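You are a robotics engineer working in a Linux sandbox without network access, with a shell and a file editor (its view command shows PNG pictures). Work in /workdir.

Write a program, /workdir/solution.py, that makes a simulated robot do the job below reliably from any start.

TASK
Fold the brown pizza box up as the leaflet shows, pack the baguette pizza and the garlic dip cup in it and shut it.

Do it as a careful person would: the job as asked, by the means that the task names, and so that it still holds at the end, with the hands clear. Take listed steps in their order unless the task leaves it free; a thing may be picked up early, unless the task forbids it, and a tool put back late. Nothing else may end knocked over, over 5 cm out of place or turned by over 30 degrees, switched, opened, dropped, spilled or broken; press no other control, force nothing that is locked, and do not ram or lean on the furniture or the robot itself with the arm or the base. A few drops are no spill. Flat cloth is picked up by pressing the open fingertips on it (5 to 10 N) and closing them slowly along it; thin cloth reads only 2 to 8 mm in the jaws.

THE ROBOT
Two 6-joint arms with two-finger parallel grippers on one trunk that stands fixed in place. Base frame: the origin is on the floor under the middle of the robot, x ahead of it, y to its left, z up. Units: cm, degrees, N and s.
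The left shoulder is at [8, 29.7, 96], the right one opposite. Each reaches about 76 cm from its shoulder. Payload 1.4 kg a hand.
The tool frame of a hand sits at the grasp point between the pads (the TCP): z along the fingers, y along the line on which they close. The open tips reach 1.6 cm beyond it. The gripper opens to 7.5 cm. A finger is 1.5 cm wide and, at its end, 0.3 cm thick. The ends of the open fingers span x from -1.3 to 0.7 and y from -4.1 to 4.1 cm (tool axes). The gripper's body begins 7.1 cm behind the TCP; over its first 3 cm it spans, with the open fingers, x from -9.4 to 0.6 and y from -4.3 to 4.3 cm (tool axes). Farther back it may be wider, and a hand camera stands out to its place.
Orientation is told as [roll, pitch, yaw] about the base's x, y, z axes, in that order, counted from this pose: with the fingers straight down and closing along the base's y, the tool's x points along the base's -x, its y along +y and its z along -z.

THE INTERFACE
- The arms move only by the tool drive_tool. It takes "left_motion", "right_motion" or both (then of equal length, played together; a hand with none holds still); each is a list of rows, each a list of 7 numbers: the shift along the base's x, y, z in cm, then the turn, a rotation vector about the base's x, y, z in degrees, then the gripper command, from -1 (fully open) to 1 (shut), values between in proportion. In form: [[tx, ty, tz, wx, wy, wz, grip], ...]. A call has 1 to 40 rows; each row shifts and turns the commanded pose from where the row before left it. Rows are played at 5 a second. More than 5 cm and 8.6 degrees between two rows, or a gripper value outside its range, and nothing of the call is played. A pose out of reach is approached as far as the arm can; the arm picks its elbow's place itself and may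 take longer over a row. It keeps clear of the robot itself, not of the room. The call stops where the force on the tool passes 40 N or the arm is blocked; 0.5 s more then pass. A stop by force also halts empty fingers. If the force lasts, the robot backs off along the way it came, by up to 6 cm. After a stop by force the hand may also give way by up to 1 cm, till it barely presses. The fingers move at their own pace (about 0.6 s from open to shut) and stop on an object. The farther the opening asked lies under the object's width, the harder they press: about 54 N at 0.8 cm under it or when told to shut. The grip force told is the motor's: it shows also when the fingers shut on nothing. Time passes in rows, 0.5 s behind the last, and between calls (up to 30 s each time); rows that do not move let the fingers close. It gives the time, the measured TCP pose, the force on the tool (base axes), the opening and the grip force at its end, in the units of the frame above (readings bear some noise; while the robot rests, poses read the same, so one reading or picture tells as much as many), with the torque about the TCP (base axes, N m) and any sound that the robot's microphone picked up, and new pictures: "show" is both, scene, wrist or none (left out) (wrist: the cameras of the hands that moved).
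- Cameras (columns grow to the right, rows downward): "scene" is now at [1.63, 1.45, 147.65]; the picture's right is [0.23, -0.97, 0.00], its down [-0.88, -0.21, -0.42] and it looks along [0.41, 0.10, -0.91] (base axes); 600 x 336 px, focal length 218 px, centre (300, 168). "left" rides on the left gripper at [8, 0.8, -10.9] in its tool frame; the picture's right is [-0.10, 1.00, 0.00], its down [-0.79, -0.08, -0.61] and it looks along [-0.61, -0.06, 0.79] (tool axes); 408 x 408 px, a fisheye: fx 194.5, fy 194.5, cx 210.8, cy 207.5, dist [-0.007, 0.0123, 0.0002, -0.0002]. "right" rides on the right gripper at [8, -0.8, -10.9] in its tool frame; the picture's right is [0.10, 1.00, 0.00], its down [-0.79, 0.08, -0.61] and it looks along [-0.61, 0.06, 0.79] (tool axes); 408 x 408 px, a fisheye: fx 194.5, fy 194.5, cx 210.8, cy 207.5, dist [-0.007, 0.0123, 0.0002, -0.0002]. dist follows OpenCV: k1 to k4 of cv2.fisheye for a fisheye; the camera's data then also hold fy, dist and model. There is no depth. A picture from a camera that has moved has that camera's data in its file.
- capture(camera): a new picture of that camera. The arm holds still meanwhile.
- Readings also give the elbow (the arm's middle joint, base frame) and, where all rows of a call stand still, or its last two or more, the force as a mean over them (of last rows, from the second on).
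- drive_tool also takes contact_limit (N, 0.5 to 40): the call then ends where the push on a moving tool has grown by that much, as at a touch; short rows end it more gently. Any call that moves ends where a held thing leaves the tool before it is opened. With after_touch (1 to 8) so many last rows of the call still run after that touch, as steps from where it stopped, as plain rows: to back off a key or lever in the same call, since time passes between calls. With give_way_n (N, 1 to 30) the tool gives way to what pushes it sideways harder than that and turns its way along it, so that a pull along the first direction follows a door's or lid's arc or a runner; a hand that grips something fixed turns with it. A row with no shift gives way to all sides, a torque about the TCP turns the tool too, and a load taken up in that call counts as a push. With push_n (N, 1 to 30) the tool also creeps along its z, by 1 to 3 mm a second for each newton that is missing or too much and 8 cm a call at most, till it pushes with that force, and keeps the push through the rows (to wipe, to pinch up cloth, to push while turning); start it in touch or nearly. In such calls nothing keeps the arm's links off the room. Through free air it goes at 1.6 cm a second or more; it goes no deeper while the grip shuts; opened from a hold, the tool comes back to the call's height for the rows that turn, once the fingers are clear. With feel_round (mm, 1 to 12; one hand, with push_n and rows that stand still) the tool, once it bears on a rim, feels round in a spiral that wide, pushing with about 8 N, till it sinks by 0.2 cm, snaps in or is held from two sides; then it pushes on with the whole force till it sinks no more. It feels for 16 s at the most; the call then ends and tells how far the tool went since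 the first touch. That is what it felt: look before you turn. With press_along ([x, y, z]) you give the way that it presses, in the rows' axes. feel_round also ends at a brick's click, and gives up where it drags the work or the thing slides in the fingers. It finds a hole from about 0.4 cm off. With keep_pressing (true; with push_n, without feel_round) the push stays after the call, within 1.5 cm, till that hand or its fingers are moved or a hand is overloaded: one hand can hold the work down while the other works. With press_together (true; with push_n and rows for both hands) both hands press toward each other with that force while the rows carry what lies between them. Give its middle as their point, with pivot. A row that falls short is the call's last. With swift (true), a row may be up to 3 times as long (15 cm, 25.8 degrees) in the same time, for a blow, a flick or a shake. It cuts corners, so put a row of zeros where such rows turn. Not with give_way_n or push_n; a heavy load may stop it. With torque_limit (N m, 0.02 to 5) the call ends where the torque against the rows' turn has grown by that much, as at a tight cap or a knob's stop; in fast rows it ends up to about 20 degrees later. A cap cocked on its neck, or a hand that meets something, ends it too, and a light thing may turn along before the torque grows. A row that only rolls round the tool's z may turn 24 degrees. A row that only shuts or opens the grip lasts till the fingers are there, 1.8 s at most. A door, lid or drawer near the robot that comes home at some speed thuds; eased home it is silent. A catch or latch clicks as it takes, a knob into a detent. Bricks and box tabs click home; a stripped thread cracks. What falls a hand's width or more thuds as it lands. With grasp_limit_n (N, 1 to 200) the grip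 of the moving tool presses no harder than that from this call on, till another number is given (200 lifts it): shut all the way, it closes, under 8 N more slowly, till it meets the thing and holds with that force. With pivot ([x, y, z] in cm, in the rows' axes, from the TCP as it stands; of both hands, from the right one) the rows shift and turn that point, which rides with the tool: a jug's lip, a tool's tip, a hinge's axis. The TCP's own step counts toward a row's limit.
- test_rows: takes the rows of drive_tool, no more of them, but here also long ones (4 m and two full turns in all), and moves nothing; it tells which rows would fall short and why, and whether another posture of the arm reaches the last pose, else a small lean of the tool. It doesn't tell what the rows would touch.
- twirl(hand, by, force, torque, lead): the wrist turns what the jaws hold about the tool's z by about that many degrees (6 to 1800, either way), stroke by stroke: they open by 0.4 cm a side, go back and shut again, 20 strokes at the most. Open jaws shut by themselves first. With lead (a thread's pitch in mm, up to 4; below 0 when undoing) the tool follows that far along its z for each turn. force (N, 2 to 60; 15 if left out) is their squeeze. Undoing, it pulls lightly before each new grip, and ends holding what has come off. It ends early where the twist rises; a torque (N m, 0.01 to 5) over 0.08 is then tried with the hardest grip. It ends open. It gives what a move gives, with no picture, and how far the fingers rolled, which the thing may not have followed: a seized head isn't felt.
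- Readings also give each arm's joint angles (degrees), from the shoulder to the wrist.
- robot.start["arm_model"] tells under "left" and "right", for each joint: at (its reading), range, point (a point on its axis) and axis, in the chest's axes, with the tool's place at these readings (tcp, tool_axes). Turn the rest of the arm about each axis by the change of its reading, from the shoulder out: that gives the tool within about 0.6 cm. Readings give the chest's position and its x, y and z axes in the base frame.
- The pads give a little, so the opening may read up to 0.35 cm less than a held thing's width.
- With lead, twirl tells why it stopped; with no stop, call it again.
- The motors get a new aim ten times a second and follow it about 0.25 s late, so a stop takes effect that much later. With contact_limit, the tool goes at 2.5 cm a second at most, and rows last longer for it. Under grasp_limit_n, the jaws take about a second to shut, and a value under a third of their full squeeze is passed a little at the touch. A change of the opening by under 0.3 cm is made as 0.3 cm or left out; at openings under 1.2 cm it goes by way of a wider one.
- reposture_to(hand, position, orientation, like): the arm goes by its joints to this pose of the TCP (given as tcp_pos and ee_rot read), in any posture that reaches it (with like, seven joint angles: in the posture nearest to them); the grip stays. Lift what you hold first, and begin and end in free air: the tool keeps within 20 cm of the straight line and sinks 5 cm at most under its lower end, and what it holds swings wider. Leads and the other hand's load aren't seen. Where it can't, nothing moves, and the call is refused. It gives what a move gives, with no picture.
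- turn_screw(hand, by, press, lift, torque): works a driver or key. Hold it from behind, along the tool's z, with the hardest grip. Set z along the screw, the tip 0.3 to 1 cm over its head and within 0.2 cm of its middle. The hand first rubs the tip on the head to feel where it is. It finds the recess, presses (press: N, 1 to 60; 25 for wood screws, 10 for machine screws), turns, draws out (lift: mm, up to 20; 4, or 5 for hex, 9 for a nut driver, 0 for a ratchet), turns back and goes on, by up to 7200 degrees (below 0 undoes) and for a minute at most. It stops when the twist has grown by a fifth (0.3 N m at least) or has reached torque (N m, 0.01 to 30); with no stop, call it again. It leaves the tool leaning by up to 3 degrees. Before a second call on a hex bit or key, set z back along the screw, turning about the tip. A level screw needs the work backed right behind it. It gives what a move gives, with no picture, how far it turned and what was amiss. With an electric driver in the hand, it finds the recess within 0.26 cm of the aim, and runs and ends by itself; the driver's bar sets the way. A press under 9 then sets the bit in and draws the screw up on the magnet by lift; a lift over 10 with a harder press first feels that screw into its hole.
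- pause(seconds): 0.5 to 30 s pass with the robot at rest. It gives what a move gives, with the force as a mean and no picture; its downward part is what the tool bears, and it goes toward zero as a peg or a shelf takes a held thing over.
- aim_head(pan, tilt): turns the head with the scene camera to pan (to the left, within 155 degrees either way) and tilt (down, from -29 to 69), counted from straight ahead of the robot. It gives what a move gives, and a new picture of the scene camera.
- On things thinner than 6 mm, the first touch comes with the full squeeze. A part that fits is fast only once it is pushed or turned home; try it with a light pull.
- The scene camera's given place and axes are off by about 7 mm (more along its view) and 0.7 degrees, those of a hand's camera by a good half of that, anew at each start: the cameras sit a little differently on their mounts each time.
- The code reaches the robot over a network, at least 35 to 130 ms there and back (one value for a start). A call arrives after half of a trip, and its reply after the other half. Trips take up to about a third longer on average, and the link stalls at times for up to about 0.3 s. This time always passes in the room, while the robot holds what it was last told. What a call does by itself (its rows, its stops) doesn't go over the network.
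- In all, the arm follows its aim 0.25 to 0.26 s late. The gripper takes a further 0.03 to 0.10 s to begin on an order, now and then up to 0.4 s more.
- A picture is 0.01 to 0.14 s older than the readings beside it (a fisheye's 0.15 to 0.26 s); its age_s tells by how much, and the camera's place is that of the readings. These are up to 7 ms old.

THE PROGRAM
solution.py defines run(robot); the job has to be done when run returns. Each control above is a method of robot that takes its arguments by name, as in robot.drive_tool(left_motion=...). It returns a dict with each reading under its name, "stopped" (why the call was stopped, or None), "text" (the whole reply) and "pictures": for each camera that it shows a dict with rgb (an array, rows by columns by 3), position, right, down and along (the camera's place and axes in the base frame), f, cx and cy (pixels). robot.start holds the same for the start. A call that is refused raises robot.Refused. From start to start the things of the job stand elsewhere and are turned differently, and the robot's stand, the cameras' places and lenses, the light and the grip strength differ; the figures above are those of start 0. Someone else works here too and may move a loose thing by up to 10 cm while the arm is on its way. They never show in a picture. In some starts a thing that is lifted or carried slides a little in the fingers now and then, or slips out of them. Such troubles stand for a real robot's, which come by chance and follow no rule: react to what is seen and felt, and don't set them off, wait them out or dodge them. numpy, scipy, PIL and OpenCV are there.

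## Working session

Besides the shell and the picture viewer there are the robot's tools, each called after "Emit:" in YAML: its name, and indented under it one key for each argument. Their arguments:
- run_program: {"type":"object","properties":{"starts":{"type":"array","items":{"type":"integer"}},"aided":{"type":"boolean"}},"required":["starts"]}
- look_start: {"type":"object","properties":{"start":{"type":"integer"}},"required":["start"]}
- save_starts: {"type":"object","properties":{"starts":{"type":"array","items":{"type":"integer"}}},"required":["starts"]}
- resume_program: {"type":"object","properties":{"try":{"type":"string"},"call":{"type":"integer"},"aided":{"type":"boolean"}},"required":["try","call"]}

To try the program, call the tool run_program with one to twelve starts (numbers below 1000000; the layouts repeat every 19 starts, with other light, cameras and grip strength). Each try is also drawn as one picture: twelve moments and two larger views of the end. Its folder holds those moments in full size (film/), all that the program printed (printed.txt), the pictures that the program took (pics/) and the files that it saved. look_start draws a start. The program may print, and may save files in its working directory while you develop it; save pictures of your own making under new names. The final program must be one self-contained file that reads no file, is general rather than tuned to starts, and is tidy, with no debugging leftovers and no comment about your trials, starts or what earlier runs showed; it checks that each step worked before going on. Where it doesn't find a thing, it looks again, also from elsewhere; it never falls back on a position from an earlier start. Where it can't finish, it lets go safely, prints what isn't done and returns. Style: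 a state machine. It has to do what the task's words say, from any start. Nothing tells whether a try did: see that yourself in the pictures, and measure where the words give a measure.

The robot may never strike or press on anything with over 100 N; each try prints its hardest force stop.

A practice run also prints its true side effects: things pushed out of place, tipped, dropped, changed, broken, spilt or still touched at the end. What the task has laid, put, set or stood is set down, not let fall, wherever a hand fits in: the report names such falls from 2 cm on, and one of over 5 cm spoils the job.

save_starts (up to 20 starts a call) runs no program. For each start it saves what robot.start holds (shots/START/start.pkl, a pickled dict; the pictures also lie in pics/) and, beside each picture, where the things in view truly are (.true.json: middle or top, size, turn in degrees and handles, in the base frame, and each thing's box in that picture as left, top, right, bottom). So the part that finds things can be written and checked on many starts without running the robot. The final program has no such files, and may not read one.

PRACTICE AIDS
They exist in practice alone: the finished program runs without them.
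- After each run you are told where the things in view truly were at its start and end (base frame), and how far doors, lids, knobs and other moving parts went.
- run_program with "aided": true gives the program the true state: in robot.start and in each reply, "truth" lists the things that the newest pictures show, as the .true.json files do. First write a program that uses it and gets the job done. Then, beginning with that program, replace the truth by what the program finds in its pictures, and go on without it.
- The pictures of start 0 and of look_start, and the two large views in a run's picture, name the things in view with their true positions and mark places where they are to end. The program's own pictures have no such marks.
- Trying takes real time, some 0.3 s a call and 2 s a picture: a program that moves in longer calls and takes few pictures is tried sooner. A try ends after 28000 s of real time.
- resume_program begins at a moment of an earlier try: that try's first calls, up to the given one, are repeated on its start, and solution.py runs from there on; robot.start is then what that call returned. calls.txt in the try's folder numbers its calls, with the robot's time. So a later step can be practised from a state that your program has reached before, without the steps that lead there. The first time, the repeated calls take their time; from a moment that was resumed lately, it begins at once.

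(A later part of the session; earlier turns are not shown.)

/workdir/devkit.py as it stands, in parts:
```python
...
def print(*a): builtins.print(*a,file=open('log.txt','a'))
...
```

```bash
cd /workdir && cat src/m_work.py
```

```text
# ---------------------------------------------------------------- working by sight

def slanted(azimuth, slant):
    return np.array([sin(slant) * cos(azimuth), sin(slant) * sin(azimuth), -cos(slant)])


FROM_ABOVE = [(-Z, 0)] + [(slanted(azimuth, slant), slant / 80) for azimuth in range(-90, 91, 45) for slant in (20, 40)]
HEAD_VIEWS = ((10, 58), (-10, 55), (28, 52))


class Worker:
    """The skills that the steps of the job share: looking, holding, sliding the box and carrying food."""

    def __init__(self, robot):
        self.body, self.scene = Body(robot), Scene()
        self.sight, self.mover = Sight(self.body, self.scene), Mover(self.body, self.scene)
        self.holding = {}

    # Looking

    def look(self, camera):
        shot = self.sight.shoot(camera)
        return shot if self.sight.observe(shot) else None

    def sees_box(self, hand):
        return bool(self.look(hand) or self.look('scene'))

    def view(self, hands, target, distance, sights, yaws=range(-90, 91, 30)):
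        """Takes a hand to where it sees the target along one of the sights, each given with its cost."""
        options = [Option(hand, view, cost + self.mover.way(hand, view.pose) / 60 + abs(yaw - np.mean(yaws)) / 400)
                   for sight, cost in sights for yaw in yaws for view in [Viewpoint(target, distance, sight, yaw)]
                   for hand in hands if hand not in self.mover.busy and view.pose[2, 3] > self.scene.table + 5]
        option = self.mover.choose(options, self.scene.obstacles() + [0, 0, 0, 1.5])
        if option:
            self.mover.travel(option.hand, option.move.pose, OPEN)
        return option

    def inspect(self, *names, within=2., hands=HANDS):
        """Measures folds, from other places too if one picture leaves them in doubt."""
        used = []
        for _ in range(2 + len(names)):
            name = max(names, key=self.sight.spread)
            if self.sight.spread(name) < within:
                return
            target = place(self.scene.box @ panel_frames(self.scene.angles)[name], SCATTER[name].mean(0))
            sights = [-Z] + [slanted(azimuth, slant) for azimuth in range(0, 360, 45) for slant in (20, 40)]
            marks = np.array([self.sight.telling(target - 23 * sight, name) for sight in sights])
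            repeats = np.array([sum(np.linalg.norm(sight - s) < .4 for n, s in used if n == name) for sight in sights])
            costs = 1 - marks / marks.max() + repeats / 2
            option = self.view(hands, target, 23, list(zip(sights, costs)))
            if option is None:
                break
            used.append((name, option.move.pose[:3, :3] @ turn(Y, -10)[:, 2]))
            self.look(option.hand)
        if max(map(self.sight.spread, names)) > 2 * within:
            self.sight.may_bend(20, **{name: 1})
            raise Setback('cannot see how the %s stands' % name)

    def approach(self, option):
        """Goes to hover over the box and takes its bearings from there; tells whether the box is still in its place."""
        before, hand, goal = self.scene.box, option.hand, option.move.hover()
        self.mover.make_way(option)
        self.mover.travel(hand, goal.pose, goal.width)
        if not self.sees_box(hand):
            raise Setback('the box is not where it was')
        return self.near_enough(before, self.scene.box, 1.25)

    def spot_food(self, shot):
        """Notes the food that a picture of the whole bench shows in a new place."""
        scene, eye = self.scene, self.sight.camera(shot)[:3, 3]
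        for name in set(FOOD) - (scene.packed & set(scene.food)):
            known = scene.food.get(name)
            pose = find_food(self.sight, shot, name, scene.table + CARD * (name in scene.packed))
            if pose is None:
                continue
            in_full_view = not behind(shot.hiding, eye, place(pose, FOOD[name].balls[:, :3]), 1.5).any()
            moved = known is not None and cdist(Layout.spine(name, known), Layout.spine(name, pose)).min(1).max() > 2
            if known is None or moved and in_full_view:
                scene.food[name] = pose

    def search(self, name):
        """Looks over the bench for a food, with the head and, if that does not show it, with the hands."""
        self.scene.food.pop(name, None)
        for (pan, tilt), ahead in zip(HEAD_VIEWS, (8, -2, 16)):
            self.withdraw()
            self.body.aim_head(pan, tilt)
            self.spot_food(self.sight.shoot('scene'))
            for hand in HANDS[::-1]:
                beside_box = self.scene.box[:3, 3] + 20 * self.own_side(hand)[0] + ahead * X
                if name not in self.scene.food and self.view([hand], beside_box, 34, FROM_ABOVE):
                    self.spot_food(self.sight.shoot(hand))
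            if name in self.scene.food:
                return
        raise Setback('the %s is not in sight' % name)

    def find_closely(self, name):
        """Measures a food from above with a hand's camera."""
        for attempt, hands in enumerate((HANDS, ['right'], ['left'])):
            if attempt or name not in self.scene.food:
                self.search(name)
            option = self.view(hands, self.scene.food[name][:3, 3], 25, FROM_ABOVE)
            if option and self.see_food(option.hand, name) is not None:
                return
        raise Setback('cannot get a close look at the ' + name)

    def see_food(self, hand, name, held=False):
        """Looks for a food round its last known pose."""
        scene, shot = self.scene, self.sight.shoot(hand)
        self.sight.observe(shot, span=0)
        near = scene.food[name]
        foot = near[2, 3] if held else scene.table + CARD * over_floor(scene.box, near)
        pose = find_food(self.sight, shot, name, foot, near)
        if pose is not None:
            ray = unit(pose[:3, 3] - self.sight.camera(shot)[:3, 3])
            away = unit(ray * [1, 1, 0])
            farther = (pose - near)[:3, 3] @ away
            if abs(farther) < 2:  # a flat view tells the distance badly
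                pose[:3, 3] -= farther * max(1 - (ray[2] / .6) ** 2, 0) * away
            scene.food[name] = pose
        return pose

    # Holding the box

    def own_side(self, hand):
        """The ways from the box to this hand's end of it and to its shoulder."""
        box = self.scene.box
        return [(1 if hand == 'left' else -1) * box[:3, 1], unit((SHOULDER[hand] - box[:3, 3]) * [1, 1, 0])]

    def plan_hold(self, hand, spots, force, avoid, least, leans=(20, 35), without=()):
        """A way to hold the box down at one of the spots that keeps off the spheres `avoid`."""
        presses = [(Press(self.scene.box, R, spot, force), cost + .1 * k)
                   for k, spot in enumerate(spots) for R, cost in free_axes(self.own_side(hand), leans)]
        options = [Option(hand, press, cost + max(3 - room, 0) / 2) for press, cost in presses
                   for room in [gap(taken_by(hand, press.landing()[-1]), avoid)] if room > .8]
        return self.mover.choose(options, self.scene.obstacles(without), least=least)

    def hold(self, option):
        """Puts a hand on the box; tells whether the box was still in its place for that."""
        hand, press = option.hand, option.move
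        if not self.approach(option):
            return False
        press.box, self.holding[hand] = self.scene.box, press
        self.mover.busy.add(hand)
        self.body.move(hand, press.hover(), press.landing()[0], speed=2.5)
        if not self.body.move(hand, *press.landing()[1:], speed=.7, wait=1):
            raise Setback('the %s hand cannot hold the box down' % hand)
        if self.body.pose(hand)[2, 3] < press.goal().pose[2, 3] - 1.5:
            raise Setback('the %s hand has slipped off the box' % hand)
        return True

    def reseat(self, hand):
        """Sets a holding hand down anew if it has come to rest beside its spot."""
        press = self.holding[hand]
        spot = press.spot
        for _ in range(2):
            off = (press.bearing(self.body.pose(hand)) - spot) * [1, 1, 0]
            if abs(off[1]) < .25:
                return
            self.body.move(hand, press.goal(), press.goal(1))
            press.spot = press.spot - off
            self.body.move(hand, *press.landing(), speed=.7, wait=1)

    def set_up(self, planner):
        """Plans a move with a hold, puts one hand on the box and the other over its place; gives the move's option."""
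        for _ in range(4):
            option, hold = self.planned(planner)
            if self.hold(hold) and self.approach(option):
                return option
            self.let_go()
        raise Setback('the box does not stay in its place')

    def let_go(self, hands=HANDS):
        for hand in filter(self.holding.get, hands):
            self.body.move(hand, *self.holding.pop(hand).leaving())
            self.mover.busy.discard(hand)

    # Placing the box

    def plan_slide(self, station):
        scene = self.scene
        aboard = np.vstack([scene.box_balls(), scene.food_balls(scene.loose())])
        lid = scene.box_balls(set(PANELS) - set(LID))
        spots = [(0, 4), (0, 0), (3, 4), (-3, 4)]
        if scene.packed:
            spots = [(u, v) for u in (0, 3, -3, 5.5, -5.5) for v in (4, 0, -3, -5.5, 6)]
        slides = [(Slide(scene.box, station, (u, v), yaw, roll, spread),
                   abs(roll) / 60 + abs(v - 4) / 30 + abs(u) / 15 + (OPEN - spread) / 5)
                  for u, v in spots for yaw in range(-120, 121, 30)
                  for roll in (0, 15, -15, 30) for spread in (OPEN, 3.5)]
        options = [Option(hand, slide, cost) for slide, cost in slides
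                   if gap(hand_at(slide.goal(0)), aboard) > .4 for hand in HANDS
                   if all(gap(taken_by(hand, goal), lid) > 1.5 for goal in (slide.hover(), slide.goal(0)))]
        return self.mover.choose(options, np.vstack([scene.food_balls(scene.packed), scene.clutter]))

    @staticmethod
    def near_enough(box, station, slack=1.):
        shift, spin = apart(box, station)
        return shift < 1.2 * slack and spin < 3.5 * slack

    def slide(self, station):
        """Draws the box to a station, after taking the food out of its way."""
        for _ in range(4):
            shift, spin = apart(self.scene.box, station)
            self.clear(station)
            if self.near_enough(self.scene.box, station):
                return
            option = self.plan_slide(station) or self.plan_slide(between(self.scene.box, station, .5))
            if option is None:
                raise Setback('cannot slide the box')
            hand, slide = option.hand, option.move
            if not self.approach(option):
                continue
            slide.start = self.scene.box @ slide.grip
            self.body.move(hand, slide.landing()[0], speed=2.5)
            if self.body.move(hand, *slide.landing()[1:], speed=.7, wait=1):
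                self.body.move(hand, *slide.drawing(), speed=1, spin=2, wait=2)
            self.body.move(hand, *slide.leaving(), wait=1)
            self.sight.box_may_move(1 + shift / 10, 2 + spin / 5, slide.box_at(1))
            if not self.look('scene') and not self.look(hand):
                raise Setback('lost sight of the box')
            self.look(hand)

    def slide_near(self, wanted):
        """Draws the box to the best station near this x, y and yaw; tells whether there is one."""
        stations = Layout(self.scene).stations(np.array(wanted))
        if stations:
            self.slide(stations[0])
        return bool(stations)

    def stations(self, count=180):
        """Places for the box, the nearest to its present one first."""
        here = self.scene.box
        return Layout(self.scene).stations(np.r_[here[:2, 3], atan(here[1, 0], here[0, 0])], count)

    def tend_bench(self):
        """Makes room again if somebody has moved the box or the food."""
        self.spot_food(self.sight.shoot('scene'))
        layout = Layout(self.scene)
        if layout.in_the_way(self.scene.box, 1.5) or layout.borne(self.scene.box) < -.5:
            for station in self.stations()[:1]:
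                self.slide(station)

    def station_for(self, planner, least, count):
        """One of the `count` nearest places at which the planner finds a move with that ease."""
        here = self.scene.box
        try:
            for self.scene.box in self.stations(count)[::count // 60]:
                if not self.near_enough(here, self.scene.box, 1.4) and planner(least):
                    return self.scene.box
            return None
        finally:
            self.scene.box = here

    def planned(self, planner):
        """The planner's choice; if the arms cannot do it here, the box is first slid to where they can."""
        self.tend_bench()
        for _ in range(3):
            plan = planner(0.)
            if plan:
                return plan
            station = self.station_for(planner, .35, 180)
            station = self.station_for(planner, .05, 600) if station is None else station
            if station is None:
                break
            self.slide(station)
        raise Setback('the arms cannot reach for the next move')

    # Carrying food

    def clear(self, station):
        """Sets aside the food that is in the way of the work at this station."""
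        for _ in range(4):
            for name in Layout(self.scene).in_the_way(station):
                self.find_closely(name)
            moves = Layout(self.scene).clearing(station)[1]
            if not moves:
                return
            self.bring(*moves[0])

    def plan_carry(self, name, places):
        """The best way to take a food to one of the places, each given with its cost."""
        scene, start = self.scene, self.scene.food[name]
        snug = np.vstack([scene.box_balls(), scene.food_balls([name])])
        places = places[:12] + places[12::len(places) // 12 + 1]
        ends = [(pose @ frame(turn(Z, yaw), 0 * Z), cost) for pose, cost in places
                for yaw in range(0, 360, 180 if name == 'baguette' else 30)]
        ends = [(end, cost + apart(start, end)[1] / 400) for end, cost in ends]
        grips = [(hand, grasp, cost) for hand in HANDS for grasp, cost in grasps(name)
                 if self.mover.ease(hand, [Goal(start @ grasp, OPEN)], scene.clutter, 0, snug) > 0]
        options = [Option(hand, Carry(name, start, end, grasp), cost + extra)
                   for hand, grasp, cost in grips for end, extra in ends]
        return self.mover.choose(options, scene.clutter, snug)

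    def bring(self, name, places):
        """Carries a food to one of the places or, if no one grip does for that, nearer."""
        option = self.plan_carry(name, places) or self.plan_carry(name, Layout(self.scene).nearer(name))
        if option is None:
            raise Setback('no way to carry the ' + name)
        self.mover.make_way(option)
        self.pick(option.hand, name, option.move)
        self.put(option.hand, name, option.move)

    def pick(self, hand, name, carry):
        self.mover.travel(hand, carry.hover().pose, OPEN)
        seen = self.see_food(hand, name)
        if seen is None or apart(carry.start, seen)[0] > 2 or apart(carry.start, seen)[1] > 12:
            raise Setback('the %s has been moved' % name)
        carry.start = seen
        self.body.move(hand, carry.hover(), carry.at(seen, OPEN, 2.5))
        if not self.body.move(hand, carry.taking(), speed=.8, wait=1):
            raise Setback('the fingers do not get round the ' + name)
        self.body.move(hand, Goal(width=carry.food.grip), wait=12, grasp_limit_n=carry.food.squeeze)
        for _ in range(3):
            if self.body.width(hand) > carry.food.grip + .65:  # the fingertips drag on the table
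                carry.grasp = lifted(carry.grasp, .4)
                self.body.move(hand, carry.at(seen, carry.food.grip), wait=12, grasp_limit_n=carry.food.squeeze)
        self.check_held(hand, name)

    def put(self, hand, name, carry):
        """Sets the held food down at the carry's end or, if it cannot get there or the box has gone, where it lay."""
        scene, body, box, grasp = self.scene, self.body, self.scene.box, carry.grasp
        width, squeeze = body.width(hand), body.squeeze(hand)
        for end in (carry.end, carry.end, carry.end, carry.start, carry.start):
            packing = over_floor(box, end)
            carry = Carry(name, body.pose(hand) @ inverse(carry.grasp), end, carry.grasp)
            arrived = body.move(hand, *carry.carrying(scene.obstacles([name])), speed=1.5, spin=6, wait=2)
            self.check_held(hand, name)
            if body.squeeze(hand) < .6 * squeeze or body.width(hand) < width - .15:
                carry.grasp = lifted(grasp, Carry.SAG)  # it has slid down, and must not be pressed on to the floor
            scene.food[name] = held = body.pose(hand) @ inverse(carry.grasp)
            if arrived and (not packing or self.sees_box(hand) and self.near_enough(box, scene.box, 1.25)):
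                break
        seen = self.see_food(hand, name, held=True)  # it may have slid along the fingers
        if seen is not None and apart(held, seen)[0] < 4:
            carry.grasp = inverse(seen) @ body.pose(hand)
        body.move(hand, carry.at(carry.end, lift=held[2, 3] - carry.end[2, 3]), carry.setting(), speed=.8, wait=2)
        body.move(hand, *carry.leaving(), wait=1)
        scene.food[name] = carry.end
        self.see_food(hand, name)

    def check_held(self, hand, name):
        if self.body.squeeze(hand) < .6 or self.body.width(hand) > FOOD[name].width + .3:
            self.body.move(hand, Goal(width=OPEN), wait=4)
            del self.scene.food[name]
            raise Setback('the %s is not in the fingers' % name)

    # Leaving off

    def withdraw(self):
        """Lifts both hands off the work and takes them out of the way."""
        self.let_go()
        for hand in HANDS:
            pose = self.body.pose(hand)
            if pose[2, 3] < self.scene.table + 10:
                self.body.move(hand, Goal(lifted(pose, self.scene.table + 10 - pose[2, 3])), wait=2)
        for hand in HANDS * 2:  # one may be in the other's way at first
            with suppress(Setback):
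                self.mover.park(hand)
```

```bash
cd /workdir && ls runs/114_start153 && cat runs/114_start153/printed.txt && wc -l runs/114_start153/calls.txt && ls runs/114_start153/pics | wc -l && head -5 runs/114_start153/calls.txt
```

```text
calls.txt
film
film.png
pics
printed.txt
solution.py
shut: the lid does not stay shut
The box is folded, packed and shut.
812 runs/114_start153/calls.txt
496
1 3.4 s drive_tool
2 6.8 s drive_tool
3 8.1 s aim_head
4 8.2 s capture
5 13.2 s drive_tool
```

```bash
cd /workdir && sed -n 380,620p runs/114_start153/calls.txt | awk '{printf "%s:%s:%s ", $1,$2,substr($4,1,3); for(i=5;i<=NF;i++) printf "%s ", $i} END {print ""}' | fold -w 200; ls runs/114_start153/pics | grep png | tr '\n' ' ' | fold -w 200
```

```text
380:909.5:dri 381:909.6:cap 382:909.9:cap 383:912.5:dri 384:912.5:cap 385:913.6:dri 386:916.0:dri 387:918.3:dri 388:921.7:dri 389:924.6:dri 390:927.2:dri 391:927.3:cap 392:927.6:cap 393:938.3:dri 394:
938.4:cap 395:939.6:dri 396:942.4:dri 397:951.0:dri 398:952.9:dri 399:955.5:dri 400:955.5:cap 401:955.7:cap 402:957.5:dri 403:957.6:cap 404:958.9:dri 405:961.6:dri 406:970.2:dri 407:972.7:dri 408:975.
3:dri 409:975.4:cap 410:975.5:cap 411:977.3:dri 412:977.4:cap 413:978.6:dri 414:981.6:dri 415:984.9:dri 416:987.5:dri 417:987.6:cap 418:987.7:cap 419:994.7:dri 420:1001.5:dri 421:1001.6:cap 422:1003.0
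:dri 423:1007.4:dri 424:1013.2:dri 425:1013.3:cap 426:1014.7:dri 427:1018.7:dri 428:1021.7:dri 429:1027.4:dri 430:1030.6:dri 431:1032.7:dri 432:1035.3:dri 433:1039.9:dri 434:1039.9:cap 435:1040.3:cap 
436:1042.0:dri 437:1042.0:cap 438:1043.5:dri 439:1047.8:dri 440:1052.7:dri 441:1052.7:cap 442:1061.6:dri 443:1068.4:dri 444:1071.7:dri 445:1074.3:dri 446:1076.9:dri 447:1077.0:cap 448:1080.1:dri 449:1
080.1:cap 450:1080.3:cap 451:1083.4:dri 452:1083.5:cap 453:1085.0:dri 454:1089.1:dri 455:1094.3:dri 456:1095.5:dri 457:1095.6:cap 458:1098.0:dri 459:1101.6:dri 460:1110.2:dri 461:1116.3:dri 462:1120.3
:dri 463:1122.0:dri 464:1123.8:dri 465:1126.4:dri 466:1133.6:dri 467:1136.2:dri 468:1136.2:cap 469:1137.5:cap 470:1145.1:dri 471:1145.2:cap 472:1146.6:dri 473:1151.4:dri 474:1157.8:dri 475:1157.8:cap 
476:1160.5:dri 477:1161.9:dri 478:1165.8:dri 479:1174.4:dri 480:1177.3:dri 481:1180.3:dri 482:1182.0:dri 483:1184.0:dri 484:1186.9:dri 485:1189.2:dri 486:1189.3:cap 487:1190.0:cap 488:1195.7:dri 489:1
199.5:dri 490:1199.6:cap 491:1201.2:dri 492:1205.7:dri 493:1208.3:dri 494:1208.4:cap 495:1211.2:dri 496:1212.5:dri 497:1216.3:dri 498:1224.8:dri 499:1231.0:dri 500:1234.0:dri 501:1235.7:dri 502:1237.7
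:dri 503:1240.2:dri 504:1243.0:dri 505:1243.1:cap 506:1244.3:cap 507:1245.9:dri 508:1245.9:cap 509:1247.5:dri 510:1252.0:dri 511:1257.7:dri 512:1257.7:cap 513:1260.3:dri 514:1261.6:dri 515:1265.2:dri 
516:1273.8:dri 517:1278.3:dri 518:1282.3:dri 519:1284.0:dri 520:1285.8:dri 521:1288.3:dri 522:1292.0:dri 523:1292.0:cap 524:1295.0:dri 525:1295.0:cap 526:1295.2:cap 527:1299.5:dri 528:1299.6:cap 529:1
301.0:dri 530:1305.6:dri 531:1308.4:dri 532:1308.4:cap 533:1310.9:dri 534:1312.3:dri 535:1315.6:dri 536:1323.8:dri 537:1327.1:dri 538:1328.9:dri 539:1330.8:dri 540:1333.4:dri 541:1336.6:dri 542:1336.7
:cap 543:1340.4:dri 544:1340.5:cap 545:1340.8:cap 546:1342.4:dri 547:1346.6:dri 548:1353.8:dri 549:1354.9:aim 550:1354.9:cap 551:1363.3:dri 552:1363.3:cap 553:1366.4:dri 554:1366.4:cap 555:1367.8:dri 
556:1369.3:dri 557:1374.1:dri 558:1381.0:dri 559:1381.1:cap 560:1381.3:cap 561:1384.2:dri 562:1386.6:dri 563:1386.6:cap 564:1388.2:dri 565:1395.6:dri 566:1396.6:aim 567:1396.7:cap 568:1408.1:dri 569:1
408.2:cap 570:1414.2:dri 571:1414.3:cap 572:1422.0:dri 573:1426.8:dri 574:1426.8:cap 575:1428.1:dri 576:1429.7:dri 577:1434.4:dri 578:1443.0:dri 579:1444.6:dri 580:1444.6:cap 581:1444.8:cap 582:1447.3
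:dri 583:1449.7:dri 584:1449.7:cap 585:1451.2:dri 586:1459.4:dri 587:1460.5:aim 588:1460.5:cap 589:1473.0:dri 590:1473.0:cap 591:1477.1:dri 592:1477.1:cap 593:1481.0:dri 594:1481.0:cap 595:1481.4:cap 
596:1487.6:dri 597:1487.7:cap 598:1489.2:dri 599:1492.3:dri 600:1498.8:dri 601:1498.8:cap 602:1500.5:dri 603:1503.8:dri 604:1509.8:dri 605:1514.0:dri 606:1516.1:dri 607:1517.9:dri 608:1520.0:dri 609:1
528.6:dri 610:1533.6:dri 611:1537.7:dri 612:1541.5:dri 613:1545.1:dri 614:1551.1:dri 615:1552.2:dri 616:1553.3:aim 617:1553.3:cap 618:1578.1:dri 619:1578.2:cap 620:1578.7:cap 
000_left.png 000_right.png 000_scene.png 004_scene.png 005_scene.png 008_left.png 010_left.png 013_left.png 015_left.png 020_right.png 022_right.png 025_right.png 027_right.png 030_scene.png 033_right
.png 036_right.png 042_right.png 046_right.png 049_left.png 055_scene.png 056_left.png 058_left.png 066_scene.png 067_left.png 069_left.png 076_scene.png 077_left.png 078_scene.png 080_left.png 089_le
ft.png 090_scene.png 092_left.png 101_left.png 102_scene.png 104_left.png 113_left.png 116_left.png 118_left.png 119_scene.png 121_left.png 130_left.png 131_scene.png 134_left.png 142_left.png 143_sce
ne.png 145_left.png 153_left.png 154_scene.png 156_left.png 164_left.png 165_scene.png 167_left.png 172_scene.png 173_left.png 175_left.png 183_left.png 184_scene.png 186_left.png 194_left.png 195_sce
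ne.png 197_left.png 205_left.png 206_scene.png 208_left.png 216_left.png 217_scene.png 219_left.png 227_left.png 228_scene.png 230_left.png 234_right.png 242_right.png 244_right.png 248_left.png 249_s
cene.png 251_left.png 255_right.png 263_left.png 264_scene.png 267_right.png 271_left.png 278_left.png 281_left.png 282_scene.png 285_right.png 290_left.png 298_right.png 299_scene.png 302_left.png 30
9_left.png 310_scene.png 312_left.png 319_left.png 321_left.png 322_scene.png 324_left.png 331_left.png 333_left.png 334_scene.png 336_left.png 343_left.png 345_left.png 346_scene.png 348_left.png 353
_scene.png 354_left.png 356_left.png 360_right.png 382_left.png 395_left.png 400_scene.png 401_left.png 403_left.png 408_scene.png 409_left.png 410_scene.png 412_left.png 419_left.png 420_scene.png 42
2_left.png 429_left.png 430_scene.png 432_left.png 438_scene.png 439_left.png 441_left.png 447_scene.png 448_left.png 450_left.png 455_scene.png 456_left.png 459_right.png 463_left.png 473_left.png 47
4_scene.png 476_right.png 480_left.png 486_right.png 488_left.png 489_scene.png 491_right.png 496_left.png 507_left.png 508_scene.png 510_right.png 514_left.png 525_left.png 526_scene.png 529_right.pn
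g 533_left.png 544_left.png 545_scene.png 547_right.png 551_left.png 562_left.png 564_left.png 565_scene.png 567_right.png 571_left.png 581_left.png 583_left.png 584_scene.png 588_scene.png 589_scene.
png 591_right.png 593_right.png 598_right.png 599_right.png 602_right.png 605_scene.png 606_scene.png 608_left.png 610_right.png 613_right.png 619_right.png 620_right.png 623_right.png 626_scene.png 6
27_scene.png 629_left.png 631_left.png 633_left.png 634_scene.png 636_right.png 640_left.png 655_scene.png 656_scene.png 658_left.png 659_scene.png 661_left.png 669_scene.png 670_left.png 672_left.png
 679_scene.png 680_left.png 682_left.png 689_scene.png 690_left.png 692_left.png 699_scene.png 700_left.png 702_left.png 709_scene.png 710_left.png 712_left.png 718_scene.png 719_left.png 721_left.png
 727_scene.png 728_left.png 730_left.png 736_scene.png 737_left.png 739_right.png 743_left.png 755_scene.png 756_scene.png 758_left.png 759_scene.png 761_right.png 765_left.png 773_scene.png 774_scene
.png 776_right.png 777_scene.png 779_right.png 784_scene.png 785_right.png 789_left.png 795_scene.png 796_left.png 798_left.png 804_scene.png 805_left.png 807_left.png 812_scene.png 813_left.png 815_l
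eft.png 820_scene.png 821_left.png 825_right.png 829_left.png 843_scene.png 844_scene.png 845_scene.png 846_scene.png 848_left.png 850_left.png 
```

```bash
cd /workdir && cat sheet.py; cat r.py | head -150; cat mk.sh; cat W; cat S
```

```text
import sys,glob,cv2,json,numpy as np
run=sys.argv[1]; starts=sys.argv[2:]
def brown_centre(im):
    f=im.astype(float); b,g,r=f[...,0],f[...,1],f[...,2]
    m=((r-b)/(r+1)>0.22)&(r>g)&(g>b)&(r>60)
    n,l,st,c=cv2.connectedComponentsWithStats(cv2.morphologyEx(np.uint8(m),cv2.MORPH_CLOSE,np.ones((5,5))))
    h,w=m.shape
    sc=[st[i,4]/(1+(np.hypot(c[i,0]-w/2,c[i,1]-h/2)/80)**4) for i in range(1,n)]
    return c[1+int(np.argmax(sc))]
def crop(im,c,half,size):
    c=np.clip(np.int32(c),half,np.array(im.shape[1::-1])-half)
    return cv2.resize(im[c[1]-half:c[1]+half,c[0]-half:c[0]+half],(size,size),interpolation=cv2.INTER_CUBIC)
rows=[]
for s in starts:
    d=f'runs/{run}_start{s}'
    sc=sorted(glob.glob(d+'/pics/*_scene.png')); wr=sorted(glob.glob(d+'/pics/*_left.png')+glob.glob(d+'/pics/*_right.png'))
    a=cv2.imread(sc[-3]); b=cv2.imread(sc[-1]); e=cv2.imread(sorted(glob.glob(d+'/film/*.png'))[-1]); w=cv2.imread(wr[-1])
    c=brown_centre(b)
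    ims=[crop(a,c,70,300),crop(e,brown_centre(e),50,300),crop(w,(210,150),120,300)[::-1,::-1].copy()]
    cv2.putText(ims[0],s,(5,22),0,0.8,(0,0,255),2)
    rows.append(np.hstack(ims))
while len(rows)%2: rows.append(rows[0]*0)
cv2.imwrite('view/sheet.png',np.vstack([np.hstack(rows[i:i+2]) for i in range(0,len(rows),2)]))
VERBOSE=False
RUNS=[('088_start82',314),('088_start83',328),('088_start84',327),('088_start85',309),('088_start86',349),('088_start87',346),('088_start89',288),('088_start90',293),('088_start91',413),('088_start92',361),('088_start96',343),('088_start97',312)]
def _lid_tell(b,r,h,*a,**k):
    if JOB.step in('raise_back','fold_lid') and JOB.holding and h=='left' and b.pose('left')[2,3]<106:
        A={**JOB.scene.angles,**SPY.ang}; L=JOB.scene.box@panel_frames(A)['lid']; T=inverse(L)@b.pose(h)
        print('   L',re.sub('[a-z+-]+=','',state('back lid flap wing+ wing-')),'yaw',xyy(SPY.box()).split()[2],'tip',f2(place(T,[0,0,TIP]),1),'z',f2(T[:3,2],1),'y',f2(T[:3,1],1),'w',b.width(h),b.squeeze(h),'F',f2(b.force(h),0))
wrap(Body,'_play',None,_lid_tell)
def _plan(s,r,*a):
    if r: m=r[0].move; print('PLAN',type(m).__name__,xyy(s.scene.box),{k:(np.round(v,0).tolist()) for k,v in vars(m).items() if k in('end','carry','slants','roll','flip','opened','bend','flap','first','way_in')})
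wrap(Folder,'with_floor_held',None,_plan)
wrap(Folder,'fold_in',None,lambda s,r,n,*a: save('fold_lid',s))
def run(robot): go(robot,'done')
#!/bin/sh
cat src/*.py devkit.py "$@" > solution.py && python3 -c "import solution"
#!/usr/bin/env python3
# per-start summary of the lid work
import sys,glob,re
for d in sorted(glob.glob(f'runs/{sys.argv[1]}_*'),key=lambda s:int(s.split('start')[1])):
    L=open(d+'/log.txt').read().split('\n'); print('---',d[5:]); cur=None; on=False
    def flush():
        if cur and cur[1]:
            rows=cur[1]; k=cur[2]
            g=next((r for r in rows if r['w']<.5 and r['sq']>3),rows[-1])
            print(f"  {cur[0]:62s} grip z {g['tip'][2]:.1f} w {g['w']:.2f} | max {max(r['a'][k] for r in rows):.0f} rest {rows[-1]['a'][k]:.0f} | lid {rows[0]['a'][0]:.0f}+{rows[0]['a'][1]:.0f} > {rows[-1]['a'][0]:.0f}+{rows[-1]['a'][1]:.0f} flap {rows[-1]['a'][2]:.0f}")
    for l in L:
        if l.startswith('=== raise_back'): on=True
        if l.startswith('=== pack'): on=False
        if on and l.startswith('SLIDE'): flush(); cur=None; print('  ',l)
        if on and re.match(r'[a-z_]+: ',l): flush(); cur=None; print('  ',l)
        if l.startswith('PLAN'):
            flush(); p=l.split(' ',5); D=eval(p[5]); cur=None
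            if p[1]=='WingTurn':
                side=D['flip']*(1 if D['end']<120 else -1)
                cur=[f"wing{'+' if side>0 else '-'} {D['bend']:.0f} lag {D['first']-D['bend']:.0f} end {D['end']:.0f} c{D['carry']} s{D['slants']} in{D['way_in'][0]}",[],3 if side>0 else 4]
            elif p[1]=='FlapTurn': cur=[f"flap {D['flap']:.0f} end {D['end']:.0f} roll {D['roll']}",[],2]
            else: cur=[p[1]+' '+' '.join(p[2:5]),[],0]
        m=re.match(r'   L #\d+ (.*) yaw \S+ tip (\S+ \S+ \S+) z .* w (\S+) (\S+) F',l)
        if m and cur: cur[1].append(dict(a=[float(x) for x in m[1].split()],tip=[float(x) for x in m[2].split()],w=float(m[3]),sq=float(m[4])))
    flush()
#!/usr/bin/env python3
import sys,glob,re,os
run=sys.argv[1] if len(sys.argv)>1 else sorted(os.listdir('runs'))[-1][:3]
for d in sorted(glob.glob(f'runs/{run}_*'),key=lambda s:int(s.split('start')[1])):
    L=open(d+'/log.txt').read().split('\n'); out=[]; sliding=False; n=0; e=0
    for l in L:
        if l.startswith('SLIDE'): sliding=True
        if l.startswith('  slid '): sliding=False
        n+=l.startswith('STROKE'); e+=l.startswith('EAR')
        if l.startswith('==='):
            sliding=False
            if n: out.append(f'{n}s'); n=0
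        elif re.match(r'[a-z_]+: ',l) or l.startswith(('CRASH','Not done')): out.append('\n    '+l[:230])
        elif l.startswith('END'): out.append('\n    '+re.sub(r' (side|fear|bear|front|top|inner)\S*','',l))
        elif 'box moved' in l and not sliding:
            v=[abs(float(x)) for x in l.split()[3:]]
            if max(v[:2])>1.5 or v[2]>5: out.append('['+l.strip()+']')
        elif ' ! ' in l and 'heard: click' not in l and 'held thing' not in l: out.append('['+l.strip()[:60]+']')
    print(d[5:],' '.join(out))
```

```bash
cd /workdir && cat > pp.py <<'E'
import sys,cv2,numpy as np,glob
d=sys.argv[1]; ims=[]
for n in sys.argv[2:]:
    f=glob.glob(f'runs/{d}/pics/{n}_*.png')[0]; im=cv2.imread(f)
    if 'scene' in f: im=im[60:260,190:390]
    else: im=im[::-1,::-1].copy()
    im=cv2.resize(im,(400,400),interpolation=cv2.INTER_CUBIC); cv2.putText(im,f.split('/')[-1][:-4],(5,22),0,.7,(0,0,255),2); ims.append(im)
while len(ims)%4: ims.append(ims[0]*0)
cv2.imwrite('view/a.png',np.vstack([np.hstack(ims[i:i+4]) for i in range(0,len(ims),4)]))
E
python3 pp.py 114_start153 455 459 463 473 474 476 480 486 488 489 491 508
```

```text
(no output)
```

View /workdir/view/a.png

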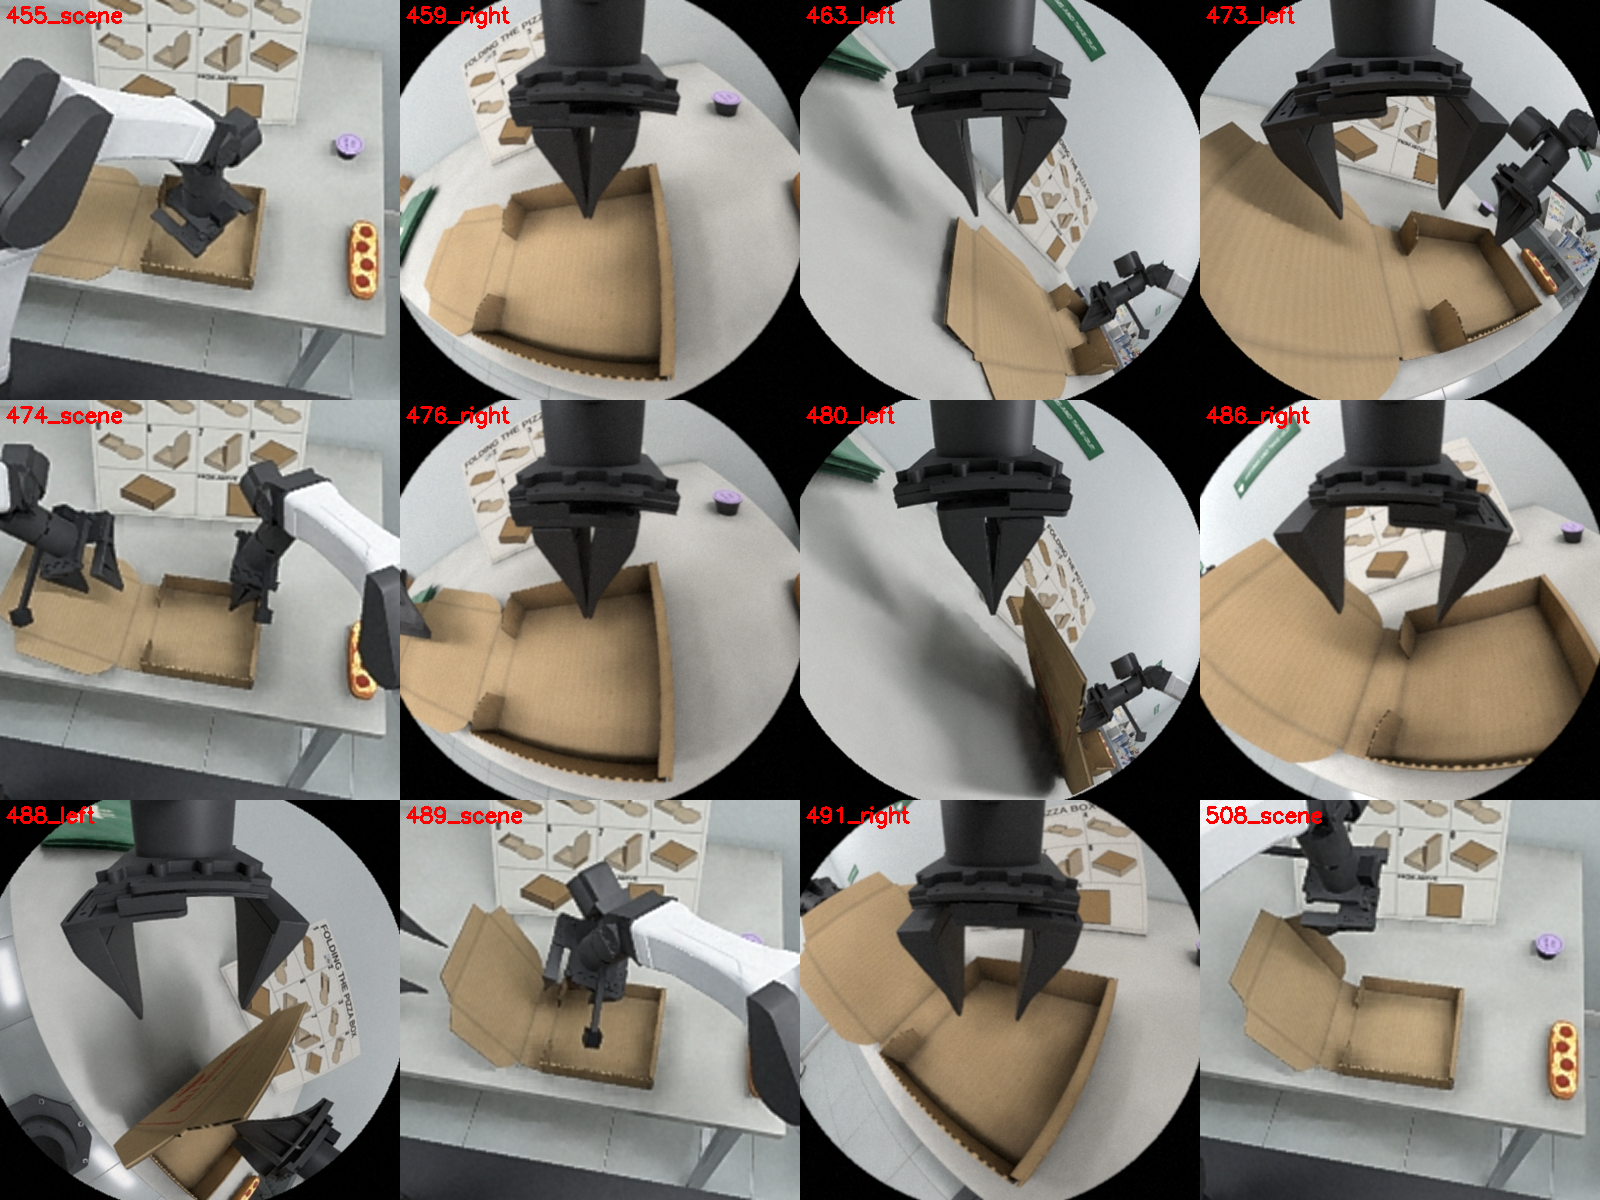

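```bash
cd /workdir && python3 - <<'E'
import cv2,numpy as np
d='runs/114_start153/pics/'
def c(n,x,y,h,flip=True):
    im=cv2.imread(d+n+'.png')
    if flip: im=im[::-1,::-1].copy()
    o=cv2.resize(im[y-h:y+h,x-h:x+h],(520,520),interpolation=cv2.INTER_CUBIC); cv2.putText(o,n,(5,22),0,.7,(0,0,255),2); return o
ims=[c('459_right',110,270,90),c('473_left',260,290,90),c('476_right',110,270,90),c('486_right',210,280,90),c('489_scene',270,195,45,False),c('508_scene',275,185,45,False)]
cv2.imwrite('view/a.png',np.vstack([np.hstack(ims[:3]),np.hstack(ims[3:])]))
E
for s in 149 150 151 152 154; do python3 - $s <<'E'
import sys
L=[l.split() for l in open(f'runs/114_start{sys.argv[1]}/calls.txt')]
t=[float(l[1]) for l in L]; d=[b-a for a,b in zip(t,t[1:])]
for i in range(300,len(d)-5):
    if L[i][3]=='capture' and 8.3<d[i]<9.5 and d[i+1]>6 and all(L[i+k][3]=='drive_tool' for k in (1,2,3,4)): print(sys.argv[1],i+2,[round(x,1) for x in d[i:i+7]])
E
done
```

```text
149 380 [8.7, 6.9, 3.4, 2.6, 3.1, 1.3, 0.1]
150 396 [8.7, 6.7, 3.4, 2.5, 3.0, 0.1, 0.8]
151 387 [8.8, 6.8, 3.4, 2.6, 3.1, 0.1, 0.8]
152 452 [8.8, 6.8, 3.5, 2.8, 2.3, 0.1, 0.9]
154 425 [8.7, 7.0, 3.4, 2.8, 2.8, 0.0, 0.8]
```

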